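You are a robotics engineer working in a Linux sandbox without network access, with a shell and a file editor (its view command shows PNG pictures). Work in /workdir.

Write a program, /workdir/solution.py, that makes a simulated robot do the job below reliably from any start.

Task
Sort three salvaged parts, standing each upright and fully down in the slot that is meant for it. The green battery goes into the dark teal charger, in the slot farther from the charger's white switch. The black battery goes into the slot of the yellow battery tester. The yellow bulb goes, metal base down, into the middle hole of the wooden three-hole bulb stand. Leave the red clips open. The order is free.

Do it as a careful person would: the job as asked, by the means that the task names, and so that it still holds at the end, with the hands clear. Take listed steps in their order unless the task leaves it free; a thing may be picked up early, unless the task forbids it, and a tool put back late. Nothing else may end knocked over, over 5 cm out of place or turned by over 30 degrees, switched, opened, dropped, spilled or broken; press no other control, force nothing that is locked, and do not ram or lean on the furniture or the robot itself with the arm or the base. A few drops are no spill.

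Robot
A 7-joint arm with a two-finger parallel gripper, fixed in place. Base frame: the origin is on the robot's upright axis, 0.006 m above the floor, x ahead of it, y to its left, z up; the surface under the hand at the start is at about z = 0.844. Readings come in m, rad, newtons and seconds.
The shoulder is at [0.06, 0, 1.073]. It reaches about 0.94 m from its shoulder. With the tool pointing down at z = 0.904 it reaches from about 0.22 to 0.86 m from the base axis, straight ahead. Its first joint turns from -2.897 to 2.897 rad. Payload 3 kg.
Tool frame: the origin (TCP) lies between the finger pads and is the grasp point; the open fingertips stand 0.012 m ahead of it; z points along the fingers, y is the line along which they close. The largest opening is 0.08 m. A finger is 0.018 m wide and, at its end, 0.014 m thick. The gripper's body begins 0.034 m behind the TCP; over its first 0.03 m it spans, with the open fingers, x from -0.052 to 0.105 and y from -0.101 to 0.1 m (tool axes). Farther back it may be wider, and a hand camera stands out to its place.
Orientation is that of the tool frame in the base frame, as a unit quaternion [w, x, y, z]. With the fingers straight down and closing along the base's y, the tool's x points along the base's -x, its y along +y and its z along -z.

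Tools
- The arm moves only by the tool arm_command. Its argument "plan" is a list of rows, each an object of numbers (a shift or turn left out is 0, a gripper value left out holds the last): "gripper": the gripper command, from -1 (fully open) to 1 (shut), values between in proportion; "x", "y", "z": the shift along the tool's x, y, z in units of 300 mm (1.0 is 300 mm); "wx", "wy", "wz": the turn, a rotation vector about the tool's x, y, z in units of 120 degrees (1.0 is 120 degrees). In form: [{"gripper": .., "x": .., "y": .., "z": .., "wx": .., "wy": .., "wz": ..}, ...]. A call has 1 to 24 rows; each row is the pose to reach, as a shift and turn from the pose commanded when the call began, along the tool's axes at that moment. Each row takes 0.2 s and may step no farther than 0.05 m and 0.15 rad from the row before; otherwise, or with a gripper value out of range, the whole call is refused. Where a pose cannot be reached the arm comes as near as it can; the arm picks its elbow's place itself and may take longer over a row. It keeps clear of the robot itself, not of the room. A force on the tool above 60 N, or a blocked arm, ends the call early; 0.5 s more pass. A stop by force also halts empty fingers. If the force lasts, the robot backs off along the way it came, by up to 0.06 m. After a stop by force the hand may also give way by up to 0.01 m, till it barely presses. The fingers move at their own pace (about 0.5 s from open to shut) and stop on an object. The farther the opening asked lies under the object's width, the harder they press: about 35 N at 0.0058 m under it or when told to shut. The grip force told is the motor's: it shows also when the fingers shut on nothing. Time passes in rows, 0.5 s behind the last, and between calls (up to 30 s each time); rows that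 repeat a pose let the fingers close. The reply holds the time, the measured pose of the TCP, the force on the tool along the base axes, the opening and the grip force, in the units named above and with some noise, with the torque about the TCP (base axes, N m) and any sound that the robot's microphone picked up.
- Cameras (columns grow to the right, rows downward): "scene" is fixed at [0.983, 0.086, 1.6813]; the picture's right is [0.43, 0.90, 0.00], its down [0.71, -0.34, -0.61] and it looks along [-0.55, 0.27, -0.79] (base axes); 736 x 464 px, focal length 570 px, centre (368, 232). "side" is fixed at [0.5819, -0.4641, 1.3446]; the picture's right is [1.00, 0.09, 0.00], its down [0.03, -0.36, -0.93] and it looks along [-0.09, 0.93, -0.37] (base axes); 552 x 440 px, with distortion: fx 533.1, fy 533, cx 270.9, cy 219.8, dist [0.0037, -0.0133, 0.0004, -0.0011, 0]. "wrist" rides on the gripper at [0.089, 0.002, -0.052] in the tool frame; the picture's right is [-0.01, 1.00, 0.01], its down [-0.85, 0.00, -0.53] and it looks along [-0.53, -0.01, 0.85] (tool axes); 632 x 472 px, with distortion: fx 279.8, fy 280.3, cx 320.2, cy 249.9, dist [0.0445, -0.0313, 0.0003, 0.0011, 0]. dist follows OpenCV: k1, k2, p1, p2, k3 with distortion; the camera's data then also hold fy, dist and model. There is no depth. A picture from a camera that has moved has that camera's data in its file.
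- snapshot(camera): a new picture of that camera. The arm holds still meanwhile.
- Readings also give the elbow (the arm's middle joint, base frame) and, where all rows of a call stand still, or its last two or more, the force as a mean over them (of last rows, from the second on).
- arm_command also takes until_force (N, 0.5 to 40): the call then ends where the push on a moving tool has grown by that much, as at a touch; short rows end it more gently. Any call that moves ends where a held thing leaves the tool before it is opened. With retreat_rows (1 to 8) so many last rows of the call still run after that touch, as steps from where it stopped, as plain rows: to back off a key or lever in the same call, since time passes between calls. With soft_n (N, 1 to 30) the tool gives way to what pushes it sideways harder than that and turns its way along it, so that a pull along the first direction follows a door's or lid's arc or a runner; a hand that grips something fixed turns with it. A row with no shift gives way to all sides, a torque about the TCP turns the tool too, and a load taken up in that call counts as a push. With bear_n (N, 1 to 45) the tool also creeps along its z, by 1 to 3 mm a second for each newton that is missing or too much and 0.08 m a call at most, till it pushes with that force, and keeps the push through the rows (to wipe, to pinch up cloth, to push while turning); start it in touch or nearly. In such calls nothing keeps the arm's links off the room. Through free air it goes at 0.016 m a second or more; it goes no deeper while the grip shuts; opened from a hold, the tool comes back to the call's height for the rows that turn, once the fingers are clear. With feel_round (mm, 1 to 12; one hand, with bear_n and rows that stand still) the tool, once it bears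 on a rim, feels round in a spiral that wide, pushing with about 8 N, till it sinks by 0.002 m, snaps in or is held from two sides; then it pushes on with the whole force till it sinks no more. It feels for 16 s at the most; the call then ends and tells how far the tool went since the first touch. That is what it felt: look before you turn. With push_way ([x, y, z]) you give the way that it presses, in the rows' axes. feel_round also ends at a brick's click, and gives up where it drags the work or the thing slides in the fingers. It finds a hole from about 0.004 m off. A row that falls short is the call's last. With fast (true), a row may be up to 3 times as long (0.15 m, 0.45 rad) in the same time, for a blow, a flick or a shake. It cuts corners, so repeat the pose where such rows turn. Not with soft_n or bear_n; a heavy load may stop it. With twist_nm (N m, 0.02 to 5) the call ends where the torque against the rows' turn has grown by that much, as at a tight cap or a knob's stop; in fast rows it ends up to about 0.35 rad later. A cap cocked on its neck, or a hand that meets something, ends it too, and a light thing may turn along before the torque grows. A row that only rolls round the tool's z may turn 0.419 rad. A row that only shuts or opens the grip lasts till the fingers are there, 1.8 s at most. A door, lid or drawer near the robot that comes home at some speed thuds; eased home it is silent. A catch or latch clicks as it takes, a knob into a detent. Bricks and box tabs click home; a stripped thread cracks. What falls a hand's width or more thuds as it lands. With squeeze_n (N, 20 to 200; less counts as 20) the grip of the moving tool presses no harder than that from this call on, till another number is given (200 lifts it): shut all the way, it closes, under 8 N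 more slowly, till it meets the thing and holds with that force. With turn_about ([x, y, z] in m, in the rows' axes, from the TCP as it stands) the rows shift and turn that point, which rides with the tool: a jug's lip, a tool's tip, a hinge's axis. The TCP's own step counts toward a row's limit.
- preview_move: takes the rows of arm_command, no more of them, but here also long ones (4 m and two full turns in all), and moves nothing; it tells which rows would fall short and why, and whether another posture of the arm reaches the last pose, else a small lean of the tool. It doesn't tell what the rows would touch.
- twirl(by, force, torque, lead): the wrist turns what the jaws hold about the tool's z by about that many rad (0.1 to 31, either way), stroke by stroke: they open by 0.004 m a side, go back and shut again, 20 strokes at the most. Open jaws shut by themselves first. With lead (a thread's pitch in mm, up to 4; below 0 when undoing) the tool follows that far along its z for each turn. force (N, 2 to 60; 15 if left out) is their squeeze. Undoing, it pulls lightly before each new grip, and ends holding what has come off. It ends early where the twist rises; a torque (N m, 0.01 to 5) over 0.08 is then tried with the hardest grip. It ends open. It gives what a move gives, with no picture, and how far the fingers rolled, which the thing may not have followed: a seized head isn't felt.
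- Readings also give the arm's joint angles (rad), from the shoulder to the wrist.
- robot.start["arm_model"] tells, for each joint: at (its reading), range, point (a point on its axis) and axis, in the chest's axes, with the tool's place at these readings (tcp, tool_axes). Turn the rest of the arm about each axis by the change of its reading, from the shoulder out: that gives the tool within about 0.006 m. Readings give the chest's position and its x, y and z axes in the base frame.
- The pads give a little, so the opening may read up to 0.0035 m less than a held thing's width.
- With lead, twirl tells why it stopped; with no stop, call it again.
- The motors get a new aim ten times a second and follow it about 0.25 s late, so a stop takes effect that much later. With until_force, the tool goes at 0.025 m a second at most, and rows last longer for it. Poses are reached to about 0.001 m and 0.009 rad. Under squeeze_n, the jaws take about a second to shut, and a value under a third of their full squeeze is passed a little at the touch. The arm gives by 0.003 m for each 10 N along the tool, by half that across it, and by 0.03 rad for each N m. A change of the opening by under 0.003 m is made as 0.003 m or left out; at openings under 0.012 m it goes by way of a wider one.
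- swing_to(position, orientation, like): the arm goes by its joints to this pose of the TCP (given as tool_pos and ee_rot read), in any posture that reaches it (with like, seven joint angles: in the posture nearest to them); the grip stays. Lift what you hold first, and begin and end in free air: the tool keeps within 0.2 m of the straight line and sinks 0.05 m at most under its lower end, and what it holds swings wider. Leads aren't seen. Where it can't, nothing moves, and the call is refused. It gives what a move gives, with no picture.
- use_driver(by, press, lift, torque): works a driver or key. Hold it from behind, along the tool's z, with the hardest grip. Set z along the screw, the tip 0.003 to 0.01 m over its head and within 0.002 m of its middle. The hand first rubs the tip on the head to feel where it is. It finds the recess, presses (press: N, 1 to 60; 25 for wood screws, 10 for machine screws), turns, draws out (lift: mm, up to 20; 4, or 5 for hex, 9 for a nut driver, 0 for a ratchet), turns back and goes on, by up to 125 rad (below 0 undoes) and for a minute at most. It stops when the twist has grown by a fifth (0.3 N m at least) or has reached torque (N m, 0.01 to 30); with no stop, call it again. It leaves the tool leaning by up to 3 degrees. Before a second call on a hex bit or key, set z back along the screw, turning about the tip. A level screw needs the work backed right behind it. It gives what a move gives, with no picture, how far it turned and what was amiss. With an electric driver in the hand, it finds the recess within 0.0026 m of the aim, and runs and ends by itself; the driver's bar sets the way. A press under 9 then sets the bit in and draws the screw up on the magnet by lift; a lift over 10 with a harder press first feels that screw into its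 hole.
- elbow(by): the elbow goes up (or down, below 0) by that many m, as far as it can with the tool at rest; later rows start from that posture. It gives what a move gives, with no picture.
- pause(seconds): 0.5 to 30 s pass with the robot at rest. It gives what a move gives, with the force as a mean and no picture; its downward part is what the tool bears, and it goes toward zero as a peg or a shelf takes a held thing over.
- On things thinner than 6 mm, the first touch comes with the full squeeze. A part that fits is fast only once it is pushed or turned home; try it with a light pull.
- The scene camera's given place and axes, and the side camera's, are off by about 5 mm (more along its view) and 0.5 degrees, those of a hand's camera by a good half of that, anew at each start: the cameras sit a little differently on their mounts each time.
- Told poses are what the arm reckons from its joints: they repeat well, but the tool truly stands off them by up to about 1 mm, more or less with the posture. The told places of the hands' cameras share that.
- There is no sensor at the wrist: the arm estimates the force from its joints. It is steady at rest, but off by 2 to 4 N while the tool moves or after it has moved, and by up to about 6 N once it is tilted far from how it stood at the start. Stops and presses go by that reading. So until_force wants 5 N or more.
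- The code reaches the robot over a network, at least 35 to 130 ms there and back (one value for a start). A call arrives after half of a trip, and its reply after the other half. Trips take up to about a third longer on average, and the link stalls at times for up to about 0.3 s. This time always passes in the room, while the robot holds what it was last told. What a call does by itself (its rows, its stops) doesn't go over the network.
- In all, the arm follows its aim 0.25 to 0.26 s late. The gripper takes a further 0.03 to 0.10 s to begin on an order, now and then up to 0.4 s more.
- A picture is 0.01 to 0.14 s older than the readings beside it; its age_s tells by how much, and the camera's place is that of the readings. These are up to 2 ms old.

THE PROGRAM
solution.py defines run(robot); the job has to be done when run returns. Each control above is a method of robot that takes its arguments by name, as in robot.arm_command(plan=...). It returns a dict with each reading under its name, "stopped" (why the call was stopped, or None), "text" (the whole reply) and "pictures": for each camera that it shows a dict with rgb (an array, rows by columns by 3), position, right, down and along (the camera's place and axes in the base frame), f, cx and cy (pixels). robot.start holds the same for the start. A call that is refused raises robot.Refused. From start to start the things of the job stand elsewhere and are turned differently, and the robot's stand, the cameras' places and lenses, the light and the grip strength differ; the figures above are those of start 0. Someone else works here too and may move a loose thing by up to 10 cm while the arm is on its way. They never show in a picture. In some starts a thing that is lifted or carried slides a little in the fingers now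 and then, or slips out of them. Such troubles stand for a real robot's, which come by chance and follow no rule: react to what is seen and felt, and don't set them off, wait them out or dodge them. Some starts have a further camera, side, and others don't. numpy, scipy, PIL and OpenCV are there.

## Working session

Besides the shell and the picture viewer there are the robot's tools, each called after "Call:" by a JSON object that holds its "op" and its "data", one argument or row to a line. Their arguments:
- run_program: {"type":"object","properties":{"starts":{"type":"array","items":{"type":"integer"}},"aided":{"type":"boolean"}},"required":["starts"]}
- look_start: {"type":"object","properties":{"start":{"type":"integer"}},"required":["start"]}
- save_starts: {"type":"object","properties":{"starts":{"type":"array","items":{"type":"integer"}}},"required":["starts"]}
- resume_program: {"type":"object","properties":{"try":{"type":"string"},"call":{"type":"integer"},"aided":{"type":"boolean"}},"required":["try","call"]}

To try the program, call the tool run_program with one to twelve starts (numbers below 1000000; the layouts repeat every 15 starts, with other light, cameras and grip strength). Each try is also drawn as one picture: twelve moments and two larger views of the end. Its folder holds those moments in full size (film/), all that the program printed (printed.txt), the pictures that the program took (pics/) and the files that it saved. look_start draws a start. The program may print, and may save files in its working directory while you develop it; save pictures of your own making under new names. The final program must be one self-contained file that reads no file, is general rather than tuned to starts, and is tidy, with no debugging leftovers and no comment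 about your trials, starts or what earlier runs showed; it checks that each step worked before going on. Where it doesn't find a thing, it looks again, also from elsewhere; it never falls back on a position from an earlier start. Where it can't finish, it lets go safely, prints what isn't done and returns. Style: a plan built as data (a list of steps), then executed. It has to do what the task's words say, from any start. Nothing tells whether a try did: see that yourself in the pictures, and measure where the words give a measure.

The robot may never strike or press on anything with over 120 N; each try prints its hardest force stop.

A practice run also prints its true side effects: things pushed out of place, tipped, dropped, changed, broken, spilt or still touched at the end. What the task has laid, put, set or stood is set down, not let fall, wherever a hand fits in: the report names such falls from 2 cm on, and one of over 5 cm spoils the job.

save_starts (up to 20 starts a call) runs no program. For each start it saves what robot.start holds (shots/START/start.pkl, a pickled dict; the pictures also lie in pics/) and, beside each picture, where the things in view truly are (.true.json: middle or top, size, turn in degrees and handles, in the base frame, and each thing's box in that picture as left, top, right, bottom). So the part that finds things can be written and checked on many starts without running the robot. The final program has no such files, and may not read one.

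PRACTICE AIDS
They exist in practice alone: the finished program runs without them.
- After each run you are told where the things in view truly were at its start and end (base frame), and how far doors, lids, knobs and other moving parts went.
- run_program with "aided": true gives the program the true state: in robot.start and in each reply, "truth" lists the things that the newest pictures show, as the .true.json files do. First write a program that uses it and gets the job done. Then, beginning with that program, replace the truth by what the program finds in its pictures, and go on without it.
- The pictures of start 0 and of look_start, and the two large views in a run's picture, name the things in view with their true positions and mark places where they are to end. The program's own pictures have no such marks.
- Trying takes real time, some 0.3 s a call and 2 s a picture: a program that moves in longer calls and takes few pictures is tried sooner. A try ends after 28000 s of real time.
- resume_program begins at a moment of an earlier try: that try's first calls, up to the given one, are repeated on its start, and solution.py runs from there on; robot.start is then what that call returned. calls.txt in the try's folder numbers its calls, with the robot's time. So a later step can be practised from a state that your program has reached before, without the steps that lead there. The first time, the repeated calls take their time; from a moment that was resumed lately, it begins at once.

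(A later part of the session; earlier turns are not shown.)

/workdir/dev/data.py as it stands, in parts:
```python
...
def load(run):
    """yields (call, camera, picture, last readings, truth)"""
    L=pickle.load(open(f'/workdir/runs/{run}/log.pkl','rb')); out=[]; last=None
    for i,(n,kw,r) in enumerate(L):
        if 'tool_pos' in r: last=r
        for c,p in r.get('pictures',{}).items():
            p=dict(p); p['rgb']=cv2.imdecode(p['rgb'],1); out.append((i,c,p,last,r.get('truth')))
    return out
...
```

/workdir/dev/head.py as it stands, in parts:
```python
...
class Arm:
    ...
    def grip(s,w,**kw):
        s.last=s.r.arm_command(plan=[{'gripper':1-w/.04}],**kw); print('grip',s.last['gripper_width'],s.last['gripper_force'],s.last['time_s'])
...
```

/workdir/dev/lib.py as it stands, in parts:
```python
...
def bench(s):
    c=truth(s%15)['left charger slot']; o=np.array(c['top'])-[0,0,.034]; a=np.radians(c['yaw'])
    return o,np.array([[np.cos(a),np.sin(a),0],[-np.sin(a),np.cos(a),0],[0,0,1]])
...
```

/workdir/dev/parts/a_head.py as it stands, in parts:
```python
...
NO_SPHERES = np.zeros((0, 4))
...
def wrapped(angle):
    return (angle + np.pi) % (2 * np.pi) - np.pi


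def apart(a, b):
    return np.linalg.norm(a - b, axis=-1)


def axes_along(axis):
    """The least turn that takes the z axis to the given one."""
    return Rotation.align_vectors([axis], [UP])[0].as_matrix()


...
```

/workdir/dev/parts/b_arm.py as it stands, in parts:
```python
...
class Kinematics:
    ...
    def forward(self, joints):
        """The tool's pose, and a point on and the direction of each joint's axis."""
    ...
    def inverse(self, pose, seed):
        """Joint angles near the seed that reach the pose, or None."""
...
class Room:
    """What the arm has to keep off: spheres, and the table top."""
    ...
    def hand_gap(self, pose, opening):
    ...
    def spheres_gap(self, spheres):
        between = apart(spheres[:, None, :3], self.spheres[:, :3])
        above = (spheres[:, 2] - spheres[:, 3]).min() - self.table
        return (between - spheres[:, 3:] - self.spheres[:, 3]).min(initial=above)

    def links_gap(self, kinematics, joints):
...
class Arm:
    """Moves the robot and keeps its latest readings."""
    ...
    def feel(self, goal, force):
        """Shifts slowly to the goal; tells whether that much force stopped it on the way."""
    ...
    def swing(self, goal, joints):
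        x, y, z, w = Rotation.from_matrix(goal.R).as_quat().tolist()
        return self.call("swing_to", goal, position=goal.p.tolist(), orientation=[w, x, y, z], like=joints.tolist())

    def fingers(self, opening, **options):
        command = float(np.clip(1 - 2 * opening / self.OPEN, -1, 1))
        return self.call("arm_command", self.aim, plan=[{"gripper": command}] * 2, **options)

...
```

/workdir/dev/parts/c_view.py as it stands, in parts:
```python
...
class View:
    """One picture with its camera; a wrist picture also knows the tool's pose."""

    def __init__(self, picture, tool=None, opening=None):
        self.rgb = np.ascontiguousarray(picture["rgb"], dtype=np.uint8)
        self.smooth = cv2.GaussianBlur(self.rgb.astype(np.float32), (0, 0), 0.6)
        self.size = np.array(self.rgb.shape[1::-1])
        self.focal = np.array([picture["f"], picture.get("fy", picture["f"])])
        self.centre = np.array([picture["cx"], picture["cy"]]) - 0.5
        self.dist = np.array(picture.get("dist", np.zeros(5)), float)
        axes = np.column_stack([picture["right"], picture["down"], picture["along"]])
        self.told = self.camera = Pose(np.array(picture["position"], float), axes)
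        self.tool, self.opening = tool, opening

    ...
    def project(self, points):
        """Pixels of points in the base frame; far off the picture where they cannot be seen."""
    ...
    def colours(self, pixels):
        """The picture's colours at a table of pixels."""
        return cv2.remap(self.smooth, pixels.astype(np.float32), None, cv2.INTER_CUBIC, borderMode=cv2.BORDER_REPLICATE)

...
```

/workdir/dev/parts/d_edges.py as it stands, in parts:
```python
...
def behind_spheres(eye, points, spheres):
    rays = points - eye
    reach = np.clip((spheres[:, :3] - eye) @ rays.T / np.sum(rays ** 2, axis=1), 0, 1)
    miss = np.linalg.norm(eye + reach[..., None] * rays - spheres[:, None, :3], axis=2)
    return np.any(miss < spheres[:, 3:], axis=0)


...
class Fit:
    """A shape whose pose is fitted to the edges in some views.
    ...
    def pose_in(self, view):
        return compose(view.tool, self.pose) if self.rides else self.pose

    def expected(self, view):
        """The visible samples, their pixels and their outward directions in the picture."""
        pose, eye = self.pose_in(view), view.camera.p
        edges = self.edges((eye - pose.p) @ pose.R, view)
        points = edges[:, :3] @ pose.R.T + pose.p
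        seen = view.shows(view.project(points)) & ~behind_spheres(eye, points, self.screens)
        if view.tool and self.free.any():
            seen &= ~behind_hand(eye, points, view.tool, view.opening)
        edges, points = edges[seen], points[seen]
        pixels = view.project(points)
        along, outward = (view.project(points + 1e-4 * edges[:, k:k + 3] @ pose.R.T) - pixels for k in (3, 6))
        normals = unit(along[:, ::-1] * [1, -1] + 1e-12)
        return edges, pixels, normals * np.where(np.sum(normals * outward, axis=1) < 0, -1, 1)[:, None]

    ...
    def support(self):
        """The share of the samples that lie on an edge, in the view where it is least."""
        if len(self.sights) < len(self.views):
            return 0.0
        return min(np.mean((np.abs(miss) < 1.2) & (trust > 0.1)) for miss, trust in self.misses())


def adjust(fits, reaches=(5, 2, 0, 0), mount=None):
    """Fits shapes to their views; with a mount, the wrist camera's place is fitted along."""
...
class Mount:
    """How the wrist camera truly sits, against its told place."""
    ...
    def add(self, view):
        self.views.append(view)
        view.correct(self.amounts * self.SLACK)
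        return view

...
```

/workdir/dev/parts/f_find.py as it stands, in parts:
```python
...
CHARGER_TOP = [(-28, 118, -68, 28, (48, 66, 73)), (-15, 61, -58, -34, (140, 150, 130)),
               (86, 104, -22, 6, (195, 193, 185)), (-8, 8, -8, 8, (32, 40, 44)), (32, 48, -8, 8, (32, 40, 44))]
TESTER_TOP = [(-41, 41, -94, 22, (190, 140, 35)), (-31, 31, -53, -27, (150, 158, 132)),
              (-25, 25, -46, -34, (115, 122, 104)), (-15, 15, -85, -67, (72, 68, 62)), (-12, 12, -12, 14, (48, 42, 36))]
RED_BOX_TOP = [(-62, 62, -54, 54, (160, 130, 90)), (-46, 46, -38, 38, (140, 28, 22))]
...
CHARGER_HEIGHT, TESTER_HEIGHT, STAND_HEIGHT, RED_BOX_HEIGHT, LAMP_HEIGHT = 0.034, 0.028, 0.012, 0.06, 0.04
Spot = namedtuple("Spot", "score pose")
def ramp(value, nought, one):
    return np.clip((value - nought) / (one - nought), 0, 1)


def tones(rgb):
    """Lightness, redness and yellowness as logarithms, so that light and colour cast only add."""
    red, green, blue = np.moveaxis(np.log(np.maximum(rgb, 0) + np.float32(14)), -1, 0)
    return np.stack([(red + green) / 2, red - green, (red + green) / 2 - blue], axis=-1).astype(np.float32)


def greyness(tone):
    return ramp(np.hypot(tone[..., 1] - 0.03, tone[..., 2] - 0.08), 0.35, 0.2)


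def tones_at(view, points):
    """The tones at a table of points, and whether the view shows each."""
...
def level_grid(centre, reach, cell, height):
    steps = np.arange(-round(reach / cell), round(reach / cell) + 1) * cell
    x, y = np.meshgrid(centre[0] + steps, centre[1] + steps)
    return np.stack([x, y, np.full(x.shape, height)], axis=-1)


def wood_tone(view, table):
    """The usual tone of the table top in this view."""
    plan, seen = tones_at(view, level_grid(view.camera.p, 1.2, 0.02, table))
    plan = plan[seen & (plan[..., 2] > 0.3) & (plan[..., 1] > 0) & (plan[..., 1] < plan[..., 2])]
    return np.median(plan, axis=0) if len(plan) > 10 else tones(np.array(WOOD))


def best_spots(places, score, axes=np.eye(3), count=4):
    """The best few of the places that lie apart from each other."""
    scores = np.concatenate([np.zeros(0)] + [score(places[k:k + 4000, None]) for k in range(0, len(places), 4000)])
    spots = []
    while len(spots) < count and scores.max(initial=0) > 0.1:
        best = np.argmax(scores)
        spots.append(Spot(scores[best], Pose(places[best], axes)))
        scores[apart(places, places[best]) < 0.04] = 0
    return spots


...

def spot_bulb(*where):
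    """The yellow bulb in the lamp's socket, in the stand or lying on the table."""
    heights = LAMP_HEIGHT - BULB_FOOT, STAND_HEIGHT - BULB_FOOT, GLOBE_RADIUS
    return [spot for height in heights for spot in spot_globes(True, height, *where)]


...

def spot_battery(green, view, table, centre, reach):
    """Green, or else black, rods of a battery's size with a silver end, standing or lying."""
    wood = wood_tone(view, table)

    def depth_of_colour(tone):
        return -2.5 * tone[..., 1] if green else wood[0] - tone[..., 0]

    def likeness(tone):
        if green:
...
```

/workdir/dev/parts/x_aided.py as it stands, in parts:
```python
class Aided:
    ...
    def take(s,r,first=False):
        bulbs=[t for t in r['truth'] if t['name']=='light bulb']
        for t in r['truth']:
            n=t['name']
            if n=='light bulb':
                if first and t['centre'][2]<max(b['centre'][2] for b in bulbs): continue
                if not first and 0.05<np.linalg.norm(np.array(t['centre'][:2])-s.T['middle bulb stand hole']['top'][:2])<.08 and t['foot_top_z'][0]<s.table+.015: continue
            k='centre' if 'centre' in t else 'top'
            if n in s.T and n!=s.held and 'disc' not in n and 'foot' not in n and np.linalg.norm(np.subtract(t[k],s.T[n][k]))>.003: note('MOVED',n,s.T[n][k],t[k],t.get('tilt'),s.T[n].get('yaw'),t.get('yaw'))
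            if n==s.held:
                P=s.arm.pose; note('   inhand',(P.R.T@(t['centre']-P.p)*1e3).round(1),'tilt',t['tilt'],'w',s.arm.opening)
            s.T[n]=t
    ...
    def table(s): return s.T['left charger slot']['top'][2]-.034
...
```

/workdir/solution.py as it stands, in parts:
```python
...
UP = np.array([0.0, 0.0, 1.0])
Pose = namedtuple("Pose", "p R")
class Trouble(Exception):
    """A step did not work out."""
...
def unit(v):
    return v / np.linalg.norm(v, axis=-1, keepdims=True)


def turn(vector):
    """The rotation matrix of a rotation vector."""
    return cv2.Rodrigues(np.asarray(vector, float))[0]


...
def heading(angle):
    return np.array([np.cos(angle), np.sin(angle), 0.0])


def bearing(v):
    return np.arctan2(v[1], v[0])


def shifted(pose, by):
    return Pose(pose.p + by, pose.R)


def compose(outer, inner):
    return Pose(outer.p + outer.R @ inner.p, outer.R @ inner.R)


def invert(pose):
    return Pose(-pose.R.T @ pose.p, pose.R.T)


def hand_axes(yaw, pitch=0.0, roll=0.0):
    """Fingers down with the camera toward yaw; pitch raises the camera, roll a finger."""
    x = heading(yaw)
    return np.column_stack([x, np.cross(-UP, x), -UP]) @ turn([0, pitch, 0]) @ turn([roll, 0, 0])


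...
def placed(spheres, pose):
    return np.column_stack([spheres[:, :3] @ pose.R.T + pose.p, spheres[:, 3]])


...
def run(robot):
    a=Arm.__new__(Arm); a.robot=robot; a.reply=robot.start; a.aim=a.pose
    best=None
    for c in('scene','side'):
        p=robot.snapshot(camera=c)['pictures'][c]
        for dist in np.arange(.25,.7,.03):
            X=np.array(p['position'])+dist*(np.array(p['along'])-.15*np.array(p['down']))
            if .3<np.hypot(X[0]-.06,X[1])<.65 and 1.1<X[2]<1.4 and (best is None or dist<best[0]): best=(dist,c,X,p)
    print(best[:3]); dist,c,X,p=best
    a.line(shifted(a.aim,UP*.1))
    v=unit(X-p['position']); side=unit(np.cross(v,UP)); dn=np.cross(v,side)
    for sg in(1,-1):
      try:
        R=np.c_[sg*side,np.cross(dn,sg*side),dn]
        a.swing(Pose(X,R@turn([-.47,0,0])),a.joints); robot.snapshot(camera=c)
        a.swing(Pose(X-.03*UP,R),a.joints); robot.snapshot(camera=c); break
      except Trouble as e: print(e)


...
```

View /workdir/dev/m1.png

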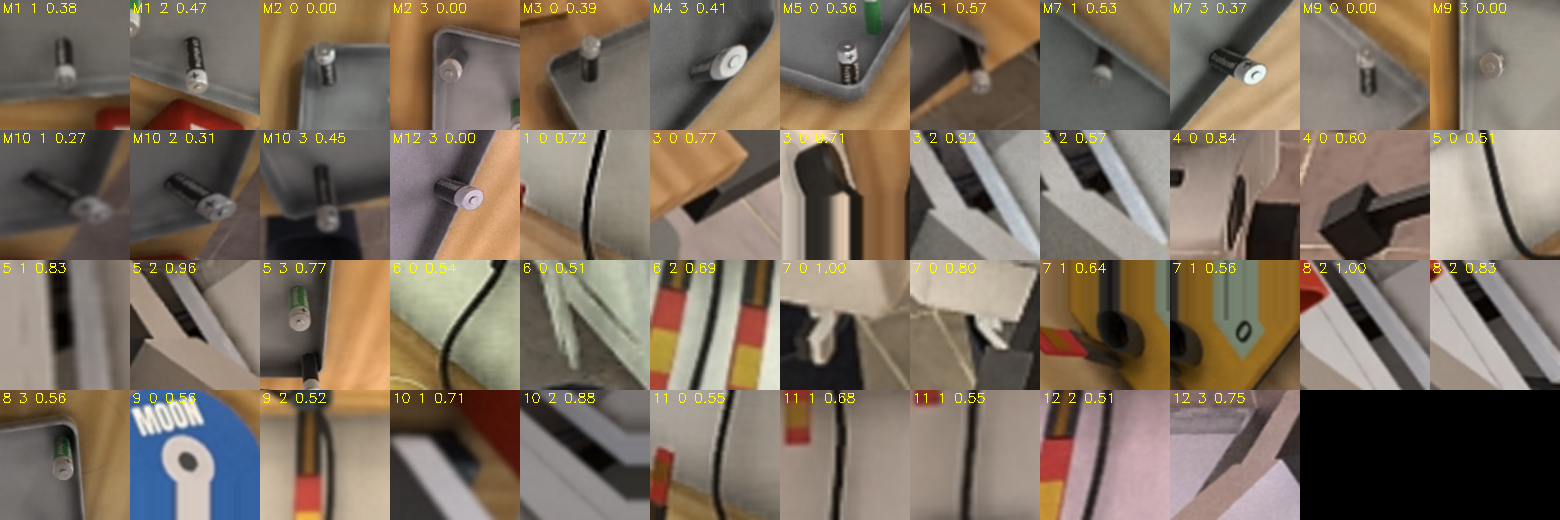

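```bash
cd /workdir/dev; python3 - <<'E'
s=open('parts/f_find.py').read()
a=s.index('def spot_battery')
s=s[:a]+'''def spot_battery(green, view, table, centre, reach, lying=False):
    """Green, or else black, rods of a battery's size with a silver end."""
    wood = wood_tone(view, table)

    def depth_of_colour(tone):
        return -2.5 * tone[..., 1] if green else wood[0] - tone[..., 0]

    def likeness(tone):
        if green:
            return ramp(tone[..., 1], -0.03, -0.15) * ramp(tone[..., 2], -0.12, 0.0)
        return ramp(tone[..., 1], -0.17, -0.08) * greyness(tone) * ramp(depth_of_colour(tone), 0.1, 0.5)

    def score(axis, origin):
        side = unit(np.cross(axis, view.camera.p - origin))
        front = origin + 0.006 * np.cross(side, axis)
        rows = front + np.linspace(BATTERY_FOOT + 0.004, BATTERY_CAP - 0.004, 6)[:, None] * axis
        across = np.array([tones(view.colours(view.project(rows + k * side)))
                           for k in (-0.0105, -0.005, -0.0025, 0.0, 0.0025, 0.005, 0.0105)])
        depth = depth_of_colour(across)
        sleeve = np.minimum(depth[1:3].max(axis=0), depth[4:6].max(axis=0)) / 2 + depth[1:6].max(axis=0) / 2
        narrow = ramp(sleeve - np.maximum(depth[0], depth[6]), 0.05, 0.6).mean(axis=1)
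        ends, seen = tones_at(view, front + np.array([[-0.002], [0.001], [0.004], [BATTERY_FOOT - 0.007]]) * axis)
        paler = ramp(np.median(sleeve, axis=1)[:, None] - depth_of_colour(ends), 0.05, 0.6)
        silver = np.mean(greyness(ends[:, :3]) * paler[:, :3], axis=1)
        return narrow * likeness(across[1:6].mean(axis=(0, 2))) * silver * (0.6 + 0.4 * paler[:, 3]) * seen.all(axis=1)

    grid = level_grid(centre, reach, 0.003 if reach > 0.3 else 0.002, table + (0.011 if lying else 0.025))
    tone, shown = tones_at(view, grid)
    ridge = cv2.morphologyEx(depth_of_colour(tone).astype(np.float32), cv2.MORPH_TOPHAT, np.ones((11, 11)))
    middles = grid[ndimage.binary_dilation(shown & (likeness(tone) > 0.3) & (ridge > 0.25), iterations=2)]
    axes = [heading(angle) for angle in np.radians(np.arange(0, 360, 12))] if lying else [UP]
    spots = [spot for axis in axes for spot in best_spots(middles + 0.02 * axis, partial(score, axis), axes_along(axis))]
    return sorted(spots, key=lambda spot: -spot.score)[:30]


'''
s=s.replace("count=4):","count=8):")
s=s.replace('''def spot_bulb(*where):
    """The yellow bulb in the lamp's socket, in the stand or lying on the table."""
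    heights = LAMP_HEIGHT - BULB_FOOT, STAND_HEIGHT - BULB_FOOT, GLOBE_RADIUS
''','''def spot_bulb(*where, lying=False):
    """The yellow bulb, in the lamp's socket or in the stand, or else lying on the table."""
    heights = [GLOBE_RADIUS] if lying else [LAMP_HEIGHT - BULB_FOOT, STAND_HEIGHT - BULB_FOOT]
''')
s+='''# edges, body and spot tell what a thing is like; middle is where to look at, from that distance.
Thing = namedtuple("Thing", "edges body spot middle distance")
THINGS = {
    "charger": Thing(charger_edges, CHARGER_BODY, partial(spot_top, CHARGER_TOP, CHARGER_HEIGHT), (0.03, -0.02, 0.01), 0.2),
    "tester": Thing(tester_edges, TESTER_BODY, partial(spot_top, TESTER_TOP, TESTER_HEIGHT), (0, -0.025, 0.01), 0.19),
    "bulb stand": Thing(stand_edges, STAND_BODY, spot_stand, (0, 0, 0.02), 0.25),
    "red box": Thing(None, RED_BOX_BODY, partial(spot_top, RED_BOX_TOP, RED_BOX_HEIGHT), (0, 0, 0), 0.25),
    "green battery": Thing(battery_edges, BATTERY_BODY, partial(spot_battery, True), (0, 0, -0.01), 0.17),
    "black battery": Thing(battery_edges, BATTERY_BODY, partial(spot_battery, False), (0, 0, -0.01), 0.17),
    "yellow bulb": Thing(bulb_edges, BULB_BODY, spot_bulb, (0, 0, 0), 0.19),
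}
HOLDERS = {"charger": CHARGER_HEIGHT, "tester": TESTER_HEIGHT, "bulb stand": STAND_HEIGHT}

# How a part is handled: its foot and width, the opening round it, where its origin lies in the tool frame,
# the push that seats it, the hand's leans (pitch, roll) and its yaws against the holder's back, in degrees.
Part = namedtuple("Part", "foot width opening in_hand push leans yaws")
BATTERY = Part(BATTERY_FOOT, 0.014, 0.04, (0.002, 0, 0.001), 30, [(pitch, 0) for pitch in range(12, 50, 4)], [0])
BULB = Part(BULB_FOOT, 0.06, 0.08, (0, 0, 0.003), 12, [(0, roll) for roll in range(-36, 37, 4)], [-90, 90])
PARTS = {"green battery": BATTERY, "black battery": BATTERY, "yellow bulb": BULB}


'''
open('parts/f_find.py','w').write(s)
E
cat > parts/g_bench.py <<'E'
# ---------------------------------------------------------------- what is known of the bench

class Bench:
    """The places of the things, as the pictures have shown them."""

    ENOUGH_SUPPORT = 0.45

    def __init__(self):
        self.table = 0.85
        self.poses = {}
        self.mount = Mount()

    def bodies(self, without=None):
        return np.vstack([NO_SPHERES] + [placed(THINGS[name].body, pose)
                                         for name, pose in self.poses.items() if name != without])

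    def room(self, without=None, raised=0.0):
        wall = placed(WALL_BODY, self.poses["charger"]) if "charger" in self.poses else NO_SPHERES
        return Room(np.vstack([self.bodies(without), wall]), self.table + raised)

    def screens(self, name):
        """The tall things that may hide the named one."""
        spheres = self.bodies(name if name in PARTS else None)
        return spheres[spheres[:, 2] > self.table + 0.03]

    def candidates(self, name, views, centre, reach, **how):
        """Rough places of a thing, those first on which the views agree best."""
        spots = [THINGS[name].spot(view, self.table, centre, reach, **how) for view in views]
        ranked = []
        for spot in itertools.chain(*spots):
            votes = [max((other.score * np.exp(-(apart(other.pose.p, spot.pose.p) / 0.022) ** 2)
                          * (other.pose.R[:, 2] @ spot.pose.R[:, 2] > 0.9) for other in others), default=0)
                     for others in spots]
            ranked.append(Spot(sum(votes) - 0.8 * max(votes) + 0.1 * spot.score, spot.pose))
        best = []
        for spot in sorted(ranked, key=lambda spot: -spot.score):
            if spot.score > 0.1 and all(apart(spot.pose.p, other.pose.p) > 0.03 for other in best):
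                best.append(spot)
        note("candidates", name, len(views), [(round(float(s.score), 2), s.pose.p) for s in best[:3]])
        return [spot.pose for spot in best[:3]]

    def measure(self, name, views, guess, load=NO_SPHERES, reaches=(14, 5, 2, 0, 0)):
        """Fits a thing to the views; None where it is not there."""
        edges, slack = THINGS[name].edges, [0.006, 0.006, 0.006, 0, 0, 0.1]
        if name in PARTS:
            slack = [0.005, 0.005, 0.003, 0, 0, 0]
            if guess.p[2] + PARTS[name].foot > self.table + 0.009:
                edges = partial(clear_of_collar, name)
        fit = Fit(edges, guess, slack, views, self.screens(name), weight=0.6)
        adjust([fit], reaches)
        note("measure", name, len(views), fit.pose.p, "moved", (fit.pose.p - guess.p) * 1e3, "support %.2f" % fit.support(), FIT=(name, fit))
        return fit if fit.support() > self.ENOUGH_SUPPORT else None


E
cat > parts/h_mover.py <<'E'
# ---------------------------------------------------------------- getting about and looking

class Mover:
    """Takes the hand about the bench, clear of everything, and points its camera."""

    OVER_CLUTTER = 0.05

    def __init__(self, robot, bench):
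        self.robot, self.bench, self.arm = robot, bench, Arm(robot)
        self.kinematics = self.arm.kinematics
        self.load = NO_SPHERES
        self.first_view = bench.mount.add(View(robot.start["pictures"]["wrist"], self.arm.pose, self.arm.opening))
        self.camera = compose(invert(self.arm.pose), self.first_view.told)

    def outward(self, point):
        return bearing(point - self.kinematics.shoulder)

    def snap(self):
        picture = self.robot.snapshot(camera="wrist")["pictures"]["wrist"]
        return self.bench.mount.add(View(picture, self.arm.pose, self.arm.opening, placed(self.load, self.arm.pose)))

    def snap_scene(self):
        return View(self.robot.snapshot(camera="scene")["pictures"]["scene"])

    def gap(self, room, joints):
        pose = self.kinematics.forward(joints)[0]
        return min(room.hand_gap(pose, self.arm.opening), room.links_gap(self.kinematics, joints),
                   room.spheres_gap(placed(self.load, pose)))

    def ways_out(self, joints):
        """Postures that lead, one after the other, from this one up into the free air near the robot."""
        pose = self.kinematics.forward(joints)[0]
        too_far = max(np.hypot(*(pose.p - self.kinematics.shoulder)[:2]) - 0.7, 0)
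        too_low = max(self.bench.table + 0.22 - pose.p[2], 0)
        higher = self.kinematics.inverse(shifted(pose, too_low * UP - too_far * heading(self.outward(pose.p))), joints)
        folded = np.array([self.outward(pose.p), -0.1, 0.0, 2.05, 0.0, 1.15, joints[6]])
        return [way for way in (higher, folded) if way is not None]

    def route(self, goal):
        """The shortest chain of postures to the goal that keeps clear, or None."""
        room, start = self.bench.room(raised=self.OVER_CLUTTER), self.arm.joints
        ends = [(self.kinematics.forward(joints)[0].p, self.gap(room, joints)) for joints in (start, goal)]

        def clear(joints):
            at = self.kinematics.forward(joints)[0].p
            wanted = min([0.035] + [gap - 0.005 + 0.1 * apart(at, end) for end, gap in ends])
            return self.gap(room, joints) >= wanted

        def passable(a, b):
            between = np.linspace(a, b, 2 + int(np.abs(b - a).max() / 0.04))
            path = np.array([self.kinematics.forward(joints)[0].p for joints in between])
            direct = apart(path, np.linspace(path[0], path[-1], len(path))).max() < 0.16
            return direct and path[:, 2].min() > path[[0, -1], 2].min() - 0.04 and all(map(clear, between))

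        vias = self.ways_out(start) + self.ways_out(goal)[::-1]
        chains = [[start, *chosen, goal] for count in range(len(vias) + 1) for chosen in itertools.combinations(vias, count)]
        chains.sort(key=lambda chain: np.linalg.norm(np.diff(chain, axis=0), axis=1).sum() + 0.2 * len(chain))
        return next((chain[1:] for chain in chains if all(map(passable, chain, chain[1:]))), None)

    def travel(self, goal, joints=None):
        joints = self.kinematics.posture(goal) if joints is None else joints
        route = None if joints is None else self.route(joints)
        if route is None:
            raise Trouble("there is no free way for the arm")
        for pose, posture in zip([self.kinematics.forward(via)[0] for via in route[:-1]] + [goal], route):
            self.check(self.arm.swing(pose, posture))
        note("travel", len(route), self.arm.joints.round(2), "off", np.abs(self.arm.joints - joints).max().round(2))

    def line(self, goal, **options):
        self.check(self.arm.line(goal, **options))

    def check(self, stopped):
        if stopped:
            raise Trouble(f"a move was stopped: {stopped}")
        if apart(self.arm.pose.p, self.arm.aim.p) > 0.005:
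            raise Trouble("the arm did not get to where it was sent")

    def viewpoint(self, target, eye, yaw):
        """The handiest pose, with its posture, that has the camera at the eye and the target in sight."""
        room = self.bench.room(raised=self.OVER_CLUTTER)
        lowest = -0.15 if self.load[:, 3].max(initial=0) > 0.02 else 0.08
        options = []
        for turned, pitch, roll in itertools.product(np.arange(-6, 6) * np.pi / 6, np.arange(5) * 0.2, (-0.3, 0, 0.3)):
            axes = hand_axes(yaw + turned, pitch, roll)
            x, y, z = unit(target - eye) @ axes @ self.camera.R
            if z > 0 and abs(x / z) < 0.55 and -0.42 < y / z < lowest:
                cost = abs(turned) + abs(roll) + 0.5 * abs(pitch - 0.3) + np.hypot(x, y + 0.2)
                options.append((cost, Pose(eye - axes @ self.camera.p, axes)))
        for _, pose in sorted(options, key=lambda option: option[0]):
            joints = self.kinematics.posture(pose) if room.hand_gap(pose, self.arm.opening) > 0.025 else None
            if joints is not None and self.gap(room, joints) > 0.025:
                return pose, joints
        return None

    def look(self, name, pose, side, slant, yaw=0.0):
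        """Takes a picture of a thing; side and yaw are the eye's and the hand's angles against the way out."""
        thing = THINGS[name]
        target = pose.p + pose.R @ thing.middle
        out = self.outward(target)
        for farther, steeper, aside in itertools.product((1, 1.25, 1.6), (1, 0.6), (0, 0.4, -0.4, 0.9)):
            ahead = heading(out + side + np.copysign(1, side) * aside)
            eye = target + thing.distance * farther * (np.cos(slant * steeper) * UP - np.sin(slant * steeper) * ahead)
            if behind_spheres(eye, (0.8 * target + 0.2 * eye)[None], self.bench.screens(name) + [0, 0, 0, 0.012])[0]:
                continue
            found = self.viewpoint(target, eye, out + yaw)
            if found:
                note("look", name, side, farther, steeper, aside)
                self.travel(*found)
                return self.snap()
        raise Trouble(f"there is no place from which to see the {name}")

    def overview(self, angle):
        """Takes a wide picture of the bench, looking outward from high over its near side."""
        place = self.kinematics.shoulder * [1, 1, 0] + 0.42 * heading(angle) + (self.bench.table + 0.3) * UP
        self.travel(Pose(place, hand_axes(angle + np.pi)))
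        return self.snap()


E
cat > parts/i_worker.py <<'E'
# ---------------------------------------------------------------- the steps of the job

Grip = namedtuple("Grip", "pitch roll yaw")


class Worker:
    """The steps of which the plan is made; each checks its outcome and raises Trouble if it is bad."""

    def __init__(self, robot):
        self.bench = Bench()
        self.mover = Mover(robot, self.bench)
        self.arm, self.kinematics = self.mover.arm, self.mover.kinematics
        scene = View(robot.start["pictures"]["scene"])
        eye, along = scene.camera.p, scene.camera.R[:, 2]
        self.ahead = self.mover.outward(eye + along * (self.bench.table - eye[2]) / along[2])
        self.centre = self.kinematics.shoulder + 0.55 * heading(self.ahead)
        self.wide_views = [scene]
        self.held = self.in_hand = self.taken_at = self.grip = None

    # ------------------------------------------------------------ finding

    def look_around(self, spread):
        views = [self.mover.overview(self.ahead + angle) for angle in (spread, 0, -spread)]
        self.wide_views = views + [self.mover.snap_scene()]
        return views

    def guesses(self, name):
        """Where to look for a thing: where it was last seen, then where ever wider searches show it."""
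        if name in self.bench.poses:
            yield self.bench.poses[name]
        for spread in (0.35, 0.7):
            self.look_around(spread)
            yield from self.bench.candidates(name, self.wide_views, self.centre, 0.55)

    def find(self, name, looks=((0.7, 0.6), (-0.7, 0.6))):
        """Looks at a thing from two sides or more and measures its place."""
        for guess in self.guesses(name):
            for _ in range(2):
                views = [self.mover.look(name, guess, *look) for look in looks]
                places = self.bench.candidates(name, views, guess.p, 0.13)
                fit = next(filter(None, (self.bench.measure(name, views, place) for place in places)), None)
                if fit:
                    self.bench.poses[name] = fit.pose
                    return fit
                places = self.bench.candidates(name, views[-1:], guess.p, 0.13)
                if not places:
                    break
                guess, looks = places[0], [(0.6 * side + 0.3, *rest) for side, *rest in looks]
        raise Trouble(f"the {name} was not found")

    def survey(self):
        """Finds everything roughly, and from its fingers how the wrist camera sits."""
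        views = self.look_around(0.35)
        self.fingers = [Fit(partial(finger_edges, side), Pose(np.zeros(3), np.eye(3)), np.zeros(6), views, rides=True)
                        for side in (1, -1)]
        adjust(self.fingers, (35, 10, 3, 0), self.bench.mount)
        note("mount", self.bench.mount.amounts * Mount.SLACK * 1e3, [f.support() for f in self.fingers])
        for name in THINGS:
            for place in self.bench.candidates(name, self.wide_views, self.centre, 0.55)[:1]:
                self.bench.poses[name] = place

    def calibrate(self):
        """Measures the wrist camera's place and the table's height, with the tester as a gauge."""
        gauge = self.find("tester", [(-0.9, 0.5, np.pi), (1.2, 0.5, -np.pi / 2), (0.0, 0.1, -0.3)])
        for fit in self.fingers:
            fit.views = fit.views + gauge.views
        adjust(self.fingers + [gauge], (6, 2, 0, 0), self.bench.mount)
        note("mount", self.bench.mount.amounts * Mount.SLACK * 1e3, [f.support() for f in self.fingers + [gauge]], FIT=("tester", gauge))
        self.bench.poses["tester"] = gauge.pose
        self.bench.table = gauge.pose.p[2] - TESTER_HEIGHT

    def find_holder(self, part, holder):
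        self.find(holder, ((0.9, 0.4), (-0.9, 0.4)))

    def find_part(self, part, holder):
        self.find(part)

    # ------------------------------------------------------------ choosing the grip

    def seat(self, part, holder):
        """Where the part's origin lies when it is fully down."""
        return self.bench.poses[holder].p - PARTS[part].foot * UP

    def back_of(self, holder):
        """The direction of the holder's far side."""
        pose = self.bench.poses[holder]
        flipped = holder == "bulb stand" and pose.R[:, 1] @ heading(self.mover.outward(pose.p)) < 0
        return bearing(pose.R[:, 1]) + np.pi * flipped

    def hand_at(self, part, origin, yaw, pitch, roll):
        axes = hand_axes(yaw, pitch, roll)
        return Pose(origin - axes @ PARTS[part].in_hand, axes)

    def leeway(self, room, part, pose):
        """How much room there is for the hand to come to a pose, to lift from it and to back out of it."""
        poses = [pose, shifted(pose, 0.045 * UP), shifted(pose, -0.03 * pose.R[:, 2]), shifted(pose, -0.07 * pose.R[:, 2])]
        gap = min(room.hand_gap(each, PARTS[part].opening) for each in poses)
        joints = self.kinematics.posture(pose) if gap > 0 else None
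        if joints is None:
            return -1.0
        postures = [self.kinematics.inverse(each, joints) for each in poses]
        if any(posture is None or np.abs(posture - joints).max() > 0.7 for posture in postures):
            return -1.0
        to_limits = np.delete(np.minimum(postures - self.kinematics.low, self.kinematics.high - postures), 3, axis=1).min()
        links = min(room.links_gap(self.kinematics, posture) for posture in postures)
        return min(gap, links / 2, 0.004 + 0.05 * to_limits, 0.02)

    def best_pick(self, part, pitch, roll):
        room, origin = self.bench.room(without=part), self.bench.poses[part].p
        handy = self.mover.outward(origin) - np.sign(roll) * np.pi / 2 - 0.3 * (roll == 0)
        options = []
        for turned in np.radians(np.arange(-180, 180, 15)):
            pose = self.hand_at(part, origin, handy + turned, pitch, roll)
            options.append((self.leeway(room, part, pose) * (1 - 0.15 * abs(turned)), pose))
        return max(options, key=lambda option: option[0])

    def choose_grip(self, part, holder):
        """Chooses a lean of the hand that leaves room both where the part is and where it goes."""
        room, options = self.bench.room(without=part), []
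        for pitch, roll in np.radians(PARTS[part].leans):
            puts = []
            for square, askew in itertools.product(np.radians(PARTS[part].yaws), np.radians([0, 8, -8, 16, -16, 28, -28])):
                pose = self.hand_at(part, self.seat(part, holder), self.back_of(holder) + square + askew, pitch, roll)
                puts.append((self.leeway(room, part, pose) * (1 - 0.3 * abs(askew)), square + askew))
            put_room, yaw = max(puts)
            if put_room > 0:
                pick_room, pick = self.best_pick(part, pitch, roll)
                if pick_room > 0:
                    merit = (1 - 0.4 * np.hypot(pitch, roll) + 0.1 * (yaw < 0) * abs(np.sign(roll))) / (1 / put_room + 1 / pick_room)
                    options.append((merit, Grip(pitch, roll, yaw), pick, put_room, pick_room))
        if not options:
            raise Trouble(f"there is no room for the hand to take the {part} to the {holder}")
        _, self.grip, self.taken_at, *rooms = max(options, key=lambda option: option[0])
        note("grip", np.degrees(self.grip), np.array(rooms) * 1e3, "pick yaw", np.degrees(wrapped(bearing(self.taken_at.R[:, 0]) - self.mover.outward(self.taken_at.p))))

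    # ------------------------------------------------------------ handling

    def still_there(self, name, tolerance):
        """Takes a picture and checks that the thing has not been moved."""
        known = self.bench.poses[name]
        fit = self.bench.measure(name, [self.mover.snap()], known, reaches=(5, 2, 0))
        if not fit or apart(fit.pose.p[:2], known.p[:2]) > tolerance:
            raise Trouble(f"the {name} is not where it was")

    def grasp(self, part, holder):
        pick = self.taken_at
        self.arm.fingers(PARTS[part].opening)
        above = shifted(pick, -0.07 * pick.R[:, 2])
        self.mover.travel(above, self.kinematics.inverse(above, self.kinematics.posture(pick)))
        self.still_there(part, 0.005)
        self.mover.line(pick, step=0.01, until_force=10)
        self.still_there(part, 0.003)
        self.arm.fingers(0)
        if abs(self.arm.opening - PARTS[part].width) > 0.004:
            raise Trouble(f"the fingers did not close on the {part}")
        in_hand = compose(invert(self.arm.pose), self.bench.poses.pop(part))
        self.hold(part, Pose(in_hand.p * [1, 0, 1], in_hand.R @ turn(UP * bearing(pick.R[:, 0]))))

    def hold(self, part, in_hand):
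        self.held, self.in_hand = part, in_hand
        self.mover.load = placed(THINGS[part].body, in_hand)

    def check_hold(self):
        if abs(self.arm.opening - PARTS[self.held].width) > 0.008:
            raise Trouble(f"the {self.held} has slipped out")

    def lift(self, part, holder):
        self.mover.line(shifted(self.taken_at, 0.045 * UP), step=0.008)
        self.mover.line(shifted(self.arm.aim, -0.05 * self.arm.aim.R[:, 2]), step=0.015)
        self.check_hold()

    def measure_in_hand(self, view):
        """Sees whether the part has slid or turned between the fingers."""
        sideways = 0.003 if self.held == "yellow bulb" else 0.0003
        fit = Fit(THINGS[self.held].edges, self.in_hand, [sideways, sideways, 0.004, 10 * sideways, 0.04, 0], [view], rides=True, weight=0.5)
        adjust([fit], (8, 3, 0, 0))
        note("in hand", (fit.amounts * fit.slack[:5] * 1e3), "support %.2f" % fit.support(), FIT=(self.held, fit))
        if fit.support() > Bench.ENOUGH_SUPPORT:
            self.hold(self.held, fit.pose)

    def put_pose(self, part, holder):
        """The hand's pose at which the part, as it is held now, stands upright on the slot's floor."""
        axes = hand_axes(self.back_of(holder) + self.grip.yaw, self.grip.pitch, self.grip.roll)
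        axes = axes_along(axes @ self.in_hand.R[:, 2]).T @ axes
        return Pose(self.seat(part, holder) - axes @ self.in_hand.p, axes)

    def carry(self, part, holder):
        """Brings the part to where the camera sees both it and the slot, and measures both."""
        for _ in range(3):
            put = self.put_pose(part, holder)
            way = 0.12 * UP if part == "yellow bulb" else 0.05 * UP - 0.055 * heading(bearing(put.R[:, 0]))
            before, joints = next(((pose, joints) for pose in (shifted(put, way * [k, k, 1]) for k in (1, 0.7, 0.4))
                                   if (joints := self.kinematics.posture(pose)) is not None), (shifted(put, way), None))
            self.mover.travel(before, joints)
            self.check_hold()
            view = self.mover.snap()
            self.measure_in_hand(view)
            known = self.bench.poses[holder]
            fit = self.bench.measure(holder, [view], known, reaches=(5, 2, 0))
            if fit and apart(fit.pose.p[:2], known.p[:2]) < 0.003:
                return
            self.find_holder(part, holder)
        raise Trouble(f"the {holder} does not stay where it was")

    def insert(self, part, holder):
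        put = self.put_pose(part, holder)
        over = shifted(put, (COLLAR_HEIGHT + 0.015) * UP)
        self.mover.line(over, step=0.015)
        note("over", self.arm.joints.round(2), SNAP=(part, holder))
        self.arm.feel(shifted(put, -0.005 * UP), 7)
        self.check_hold()
        short = self.arm.pose.p[2] - put.p[2]
        note("short", short * 1e3, self.arm.force)
        if short > 0.012:
            self.mover.line(over)
            raise Trouble(f"the {part} met the rim of its slot")
        self.arm.feel(shifted(self.arm.aim, -0.04 * UP), PARTS[part].push)
        note("pushed", (self.arm.pose.p - put.p) * 1e3, self.arm.force, self.arm.reply["stopped"])

    def release(self, part, holder):
        self.open_hand()

    def open_hand(self):
        part = self.held
        self.bench.poses[part] = Pose(compose(self.arm.pose, self.in_hand).p, np.eye(3))
        self.held, self.mover.load = None, NO_SPHERES
        self.arm.fingers(PARTS[part].opening)
        note("opened", (self.arm.pose.p - self.arm.aim.p) * 1e3, self.arm.force)
        self.arm.line(shifted(self.arm.aim, -0.07 * self.arm.aim.R[:, 2]), step=0.015)

    def inspect(self, part, holder):
        seat = Pose(self.seat(part, holder), np.eye(3))
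        views = [self.mover.look(part, seat, side, 0.6) for side in (0.9, -0.9)]
        fit = self.bench.measure(part, views, seat, reaches=(6, 2, 0, 0))
        if not fit:
            raise Trouble(f"the {part} is not in its slot")
        self.bench.poses[part] = fit.pose

    def let_go(self):
        """Puts a part that is still held back where it came from, and takes the hand away."""
        if self.held and self.arm.opening > PARTS[self.held].width / 2:
            self.mover.travel(shifted(self.taken_at, 0.045 * UP))
            self.arm.feel(shifted(self.taken_at, -0.005 * UP), 7)
            self.open_hand()
        elif self.held:
            self.bench.poses[self.held] = Pose(compose(self.taken_at, self.in_hand).p, np.eye(3))
            self.held, self.mover.load = None, NO_SPHERES
            self.arm.fingers(Arm.OPEN)
        elif self.bench.room().hand_gap(self.arm.pose, self.arm.opening) < 0.02:
            self.arm.fingers(min(self.arm.opening + 0.02, Arm.OPEN))
            self.arm.line(shifted(self.arm.aim, -0.07 * self.arm.aim.R[:, 2]), step=0.015)


E
cat > parts/j_plan.py <<'E'
# ---------------------------------------------------------------- the plan

Step = namedtuple("Step", "goal action arguments")
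SORTING = [("black battery", "tester"), ("green battery", "charger"), ("yellow bulb", "bulb stand")]
HANDLING = [Worker.find_holder, Worker.find_part, Worker.choose_grip, Worker.grasp, Worker.lift,
            Worker.carry, Worker.insert, Worker.release, Worker.inspect]
ATTEMPTS = 3


def build_plan():
    plan = [Step("surveying the bench", action, ()) for action in (Worker.survey, Worker.calibrate)]
    for part, holder in SORTING:
        plan += [Step(f"standing the {part} in the {holder}", action, (part, holder)) for action in HANDLING]
    return plan


def run(robot):
    """Executes the plan; where a step fails, the steps of its goal begin anew."""
    worker, plan = Worker(robot), build_plan()
    pending, failures = list(plan), Counter()
    while pending:
        step = pending.pop(0)
        try:
            note("STEP", step.action.__name__, step.arguments)
            step.action(worker, *step.arguments)
        except Trouble as trouble:
            failures[step.goal] += 1
            note("TROUBLE", trouble, SNAP=())
            pending = [later for later in pending if later.goal != step.goal]
            worker.let_go()
            if failures[step.goal] < ATTEMPTS:
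                print(f"Trying again: {step.goal}, as {trouble}.")
                pending = [again for again in plan if again.goal == step.goal] + pending
            else:
                print(f"Not done: {step.goal}, as {trouble}.")
E
cat > parts/z_log.py <<'E'


import pickle, time, traceback
np.set_printoptions(precision=3, suppress=True, linewidth=200, legacy="1.25")
_run = run
_NAMES = {"charger": "left charger slot", "tester": "battery tester slot", "bulb stand": "middle bulb stand hole",
          "green battery": "rechargeable battery", "black battery": "alkaline battery", "yellow bulb": "light bulb"}


class _Spy:
    def __init__(self, robot):
        self._r = robot; self.start = robot.start; self.Refused = robot.Refused; self.log = [("start", {}, robot.start)]; self.truth = []
    def __getattr__(self, name):
        def call(**kw):
            r = getattr(self._r, name)(**kw); self.log.append((name, kw, r))
            if name == "snapshot": self.truth = r.get("truth", [])
            return r
        return call


def _true(name, near):
    c = [(np.array(t.get("centre") or t["top"]), t) for t in _spy.truth if t["name"] == _NAMES[name]]
    return min(c, key=lambda c: apart(c[0], near)) if c else (None, None)


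_lines, _fits = [], []
def note(*a, FIT=None, SNAP=None):
    a = list(a)
    if FIT:
        name, fit = FIT; P = fit.pose_in(fit.views[-1])
        c = P.p + P.R[:, 2] * (-.023 if name == "yellow bulb" else -.0168 if name in PARTS else 0)
        t, raw = _true(name, c)
        if t is not None: a += ["ERR", ((c - t) * 1e3).round(1)]
        for v, pts, nrm, found, trust in fit.sights:
            Q = fit.pose_in(v); u = v.project(pts @ Q.R.T + Q.p)
            k = next(i for i, l in enumerate(_spy.log) for p in l[2].get("pictures", {}).values() if p["rgb"].shape == v.rgb.shape and np.array_equal(p["rgb"][::40], v.rgb[::40]))
            _fits.append((len(_spy.log) - 1, name, k, u, (np.abs((u * nrm).sum(1) - found) < 1.2) & (trust > .1)))
    if SNAP is not None and "truth" in _spy.start:
        _spy.snapshot(camera="wrist")
        if SNAP:
            (p, raw), (h, _) = (_true(n, [l for l in _spy.log if "tool_pos" in l[2]][-1][2]["tool_pos"]) for n in SNAP)
            if p is not None and h is not None: a += ["TRUE OFFSET", ((p - h) * 1e3).round(), "tilt", raw["tilt"]]
    _lines.append("[%d] " % (len(_spy.log) - 1) + " ".join(str(x) for x in a))


def run(robot):
    global _spy
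    _spy = _Spy(robot)
    t = time.process_time()
    try:
        _run(_spy)
    finally:
        for n, kw, r in _spy.log:
            for p in r.get("pictures", {}).values():
                p["rgb"] = cv2.imencode(".png", p["rgb"])[1]
        pickle.dump(_spy.log, open("log.pkl", "wb"))
        pickle.dump(_fits, open("fits.pkl", "wb"))
        open("notes.txt", "w").write("\n".join(_lines) + "\ncpu %.1f\n" % (time.process_time() - t))
E
python3 - <<'E'
s=open('parts/c_view.py').read()
s=s.replace("tool=None, opening=None):","tool=None, opening=None, load=NO_SPHERES):").replace("self.tool, self.opening = tool, opening","self.tool, self.opening, self.load = tool, opening, load")
s=s.replace("also knows the tool's pose.","also knows the hand's state and its load.")
open('parts/c_view.py','w').write(s)
s=open('parts/d_edges.py').read()
s=s.replace('''        if view.tool and self.free.any():
''','''        if not self.rides:
            seen &= ~behind_spheres(eye, points, view.load)
        if view.tool and self.free.any():
''')
open('parts/d_edges.py','w').write(s)
s=open('parts/b_arm.py').read()
s=s.replace("above = (spheres[:, 2] - spheres[:, 3]).min() - self.table","above = (spheres[:, 2] - spheres[:, 3]).min(initial=np.inf) - self.table")
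open('parts/b_arm.py','w').write(s)
s=open('parts/g_bench.py').read().replace("guess, load=NO_SPHERES, ","guess, ")
open('parts/g_bench.py','w').write(s)
E
mv parts/e_find.py old_e_find.py; mv parts/x_aided.py .
cat > build.sh <<'E'
cd /workdir/dev
if [ "$1" = final ]; then cat parts/[a-j]_*.py | grep -v '^ *note(' > ../solution.py; else cat parts/[a-j]_*.py parts/z_log.py > ../solution.py; fi
python3 -c "import sys; sys.path.insert(0,'/workdir'); sys.dont_write_bytecode=True; import solution" && wc -l ../solution.py
E
sh build.sh
```

```text
1326 ../solution.py
```

Call:
{"op": "run_program", "data": {
  "starts": [0,9],
  "aided": true
}}

```text
start 0: the program ran to its end; ended at 261 s after 146 calls; force stops 0; side effects: none; picture: runs/009_start0/film.png
truly, at the start (base frame, m): rechargeable battery middle [0.437, 0.399, 0.873], turned -157.0 degrees; left charger slot top [0.54, 0.675, 0.878], turned -40.0 degrees; alkaline battery middle [0.448, 0.493, 0.873], turned -30.0 degrees; battery tester slot top [0.507, 0.186, 0.872], turned -46.0 degrees; light bulb middle [0.833, 0.427, 0.937], turned -40.0 degrees; middle bulb stand hole top [0.6, 0.318, 0.856], turned -53.0 degrees; battery tray middle [0.407, 0.465, 0.854], turned -24.0 degrees; light bulb middle [0.56, 0.37, 0.909], turned -53.0 degrees; used battery box middle [0.41, 0.608, 0.88], turned -40.0 degrees; battery tester clip middle [0.523, 0.201, 0.94], turned to 100.0 degrees (shut 0.0, open 100.0); battery tester button middle [0.453, 0.134, 0.875], slid to -0.0 (shut 0.0, open 0.003); light bulb middle [0.64, 0.265, 0.909], turned -53.0 degrees; left charger clip middle [0.553, 0.692, 0.946], turned to 100.0 degrees (shut 0.0, open 100.0); battery tester middle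 [0.481, 0.161, 0.883], turned -46.0 degrees; right charger clip middle [0.584, 0.666, 0.946], turned to 100.0 degrees (shut 0.0, open 100.0); bulb stand middle [0.6, 0.318, 0.861], turned -53.0 degrees
truly, at the end (base frame, m): rechargeable battery middle [0.54, 0.676, 0.904], turned -143.0 degrees; left charger slot top [0.539, 0.675, 0.878], turned -40.0 degrees; alkaline battery middle [0.508, 0.186, 0.897], turned -35.0 degrees; battery tester slot top [0.508, 0.187, 0.872], turned -46.0 degrees; light bulb middle [0.84, 0.434, 0.937], turned -39.0 degrees; middle bulb stand hole top [0.601, 0.318, 0.856], turned -53.0 degrees; light bulb middle [0.561, 0.371, 0.909], turned -53.0 degrees; bulb tester middle [0.85, 0.4, 0.877], turned -40.0 degrees; light bulb middle [0.641, 0.266, 0.909], turned -53.0 degrees; bulb tester plug middle [0.905, 0.588, 1.005], turned -40.0 degrees; blue cabinet drawer in the fifth row and third col middle [0.793, 0.596, 1.177], slid to 0.0 (shut 0.0, open 0.095); bulb tester switch middle [0.894, 0.382, 0.891], turned to -12.0 degrees (shut -12.0, open 12.0); blue cabinet drawer in the fifth row and fourth co middle [0.854, 0.544, 1.177], slid to 0.0 (shut 0.0, open 0.095); battery charger switch middle [0.607, 0.608, 0.885], turned to -12.0 degrees (shut -12.0, open 12.0); spare drawer knob middle [0.699, 0.632, 1.175], turned 25.0 degrees; bulb stand middle [0.601, 0.318, 0.861], turned -53.0 degrees
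truly, parts that move: battery tester clip turns from 0 (shut) to 100 (open) degrees: 100 at the start, 100 to 100 on the way, 100 at the end; battery tester button slides from 0 (shut) to 3 (open) mm: -0 at the start, -0 to -0 on the way, -0 at the end; left charger clip turns from 0 (shut) to 100 (open) degrees: 100 at the start, 100 to 100 on the way, 100 at the end; right charger clip turns from 0 (shut) to 100 (open) degrees: 100 at the start, 100 to 100 on the way, 100 at the end; battery charger switch turns from -12 (shut) to 12 (open) degrees: -12 at the start, -12 to -12 on the way, -12 at the end; blue cabinet drawer in the fifth row and first col slides from 0 (shut) to 95 (open) mm: 0 at the start, 0 to 0 on the way, 0 at the end; bulb tester switch turns from -12 (shut) to 12 (open) degrees: -12 at the start, -12 to -12 on the way, -12 at the end; blue cabinet drawer in the fifth row and third col slides from 0 (shut) to 95 (open) mm: 0 at the start, 0 to 0 on the way, 0 at the end
Trying again: standing the black battery in the tester, as the robot refused a move (it found no way there; nothing moved).
Trying again: standing the black battery in the tester, as the fingers did not close on the black battery.
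Not done: standing the black battery in the tester, as the robot refused a move (it found no way there; nothing moved).
Trying again: standing the yellow bulb in the bulb stand, as the yellow bulb met the rim of its slot.
Trying again: standing the yellow bulb in the bulb stand, as there is no room for the hand to take the yellow bulb to the bulb stand.
Not done: standing the yellow bulb in the bulb stand, as there is no room for the hand to take the yellow bulb to the bulb stand.

start 9: the program ran to its end; ended at 275 s after 138 calls; force stops 0; side effects: none; picture: runs/009_start9/film.png
truly, at the start (base frame, m): rechargeable battery middle [0.442, 0.438, 0.888], turned 24.0 degrees; left charger slot top [0.643, 0.6, 0.893], turned -51.0 degrees; alkaline battery middle [0.516, 0.395, 0.888], turned -47.0 degrees; battery tester slot top [0.51, 0.137, 0.887], turned -37.0 degrees; light bulb middle [0.887, 0.303, 0.952], turned -51.0 degrees; middle bulb stand hole top [0.641, 0.238, 0.87], turned -63.0 degrees; battery tray middle [0.457, 0.417, 0.869], turned -57.0 degrees; used battery box middle [0.503, 0.557, 0.895], turned -51.0 degrees; light bulb middle [0.611, 0.297, 0.924], turned -63.0 degrees; left charger clip middle [0.659, 0.614, 0.961], turned to 100.0 degrees (shut 0.0, open 100.0); battery tester clip middle [0.523, 0.155, 0.955], turned to 100.0 degrees (shut 0.0, open 100.0); right charger clip middle [0.685, 0.583, 0.961], turned to 100.0 degrees (shut 0.0, open 100.0)
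truly, at the end (base frame, m): rechargeable battery middle [0.641, 0.602, 0.918], turned 29.0 degrees; left charger slot top [0.64, 0.603, 0.893], turned -50.0 degrees; alkaline battery middle [0.511, 0.137, 0.912], turned -18.0 degrees; battery tester slot top [0.511, 0.137, 0.887], turned -37.0 degrees; light bulb middle [0.64, 0.235, 0.924], turned -75.0 degrees; middle bulb stand hole top [0.641, 0.237, 0.87], turned -63.0 degrees; light bulb middle [0.611, 0.296, 0.924], turned -63.0 degrees; battery tester clip middle [0.524, 0.154, 0.955], turned to 100.0 degrees (shut 0.0, open 100.0); bulb stand middle [0.641, 0.237, 0.876], turned -63.0 degrees; light bulb middle [0.67, 0.178, 0.924], turned -63.0 degrees; battery tray middle [0.457, 0.417, 0.869], turned -57.0 degrees; battery tester middle [0.489, 0.108, 0.898], turned -37.0 degrees; battery tester button middle [0.465, 0.076, 0.89], slid to -0.0 (shut 0.0, open 0.003); used battery box middle [0.503, 0.557, 0.895], turned -51.0 degrees; top left bench drawer middle [0.515, 0.321, 0.693], slid to 0.0 (shut 0.0, open 0.56); battery charger switch middle [0.694, 0.525, 0.899], turned to -12.0 degrees (shut -12.0, open 12.0)
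truly, parts that move: left charger clip turns from 0 (shut) to 100 (open) degrees: 100 at the start, 100 to 100 on the way, 100 at the end; battery tester clip turns from 0 (shut) to 100 (open) degrees: 100 at the start, 100 to 100 on the way, 100 at the end; right charger clip turns from 0 (shut) to 100 (open) degrees: 100 at the start, 100 to 100 on the way, 100 at the end; battery tester button slides from 0 (shut) to 3 (open) mm: -0 at the start, -0 to -0 on the way, -0 at the end; top left bench drawer slides from 0 (shut) to 560 (open) mm: 0 at the start, 0 to 0 on the way, 0 at the end; battery charger switch turns from -12 (shut) to 12 (open) degrees: -12 at the start, -12 to -12 on the way, -12 at the end; blue cabinet drawer in the fifth row and first col slides from 0 (shut) to 95 (open) mm: 0 at the start, 0 to 0 on the way, 0 at the end; bulb tester switch turns from -12 (shut) to 12 (open) degrees: -12 at the start, -12 to -12 on the way, -12 at the end
Trying again: standing the black battery in the tester, as the robot refused a move (it found no way there; nothing moved).
Trying again: standing the black battery in the tester, as a move was stopped: stopped in row 7: the force on the tool changed by as much as was asked; the commanded pose now lies on the row's line, as far along as the tool got.
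Not done: standing the black battery in the tester, as there is no place from which to see the black battery.
```

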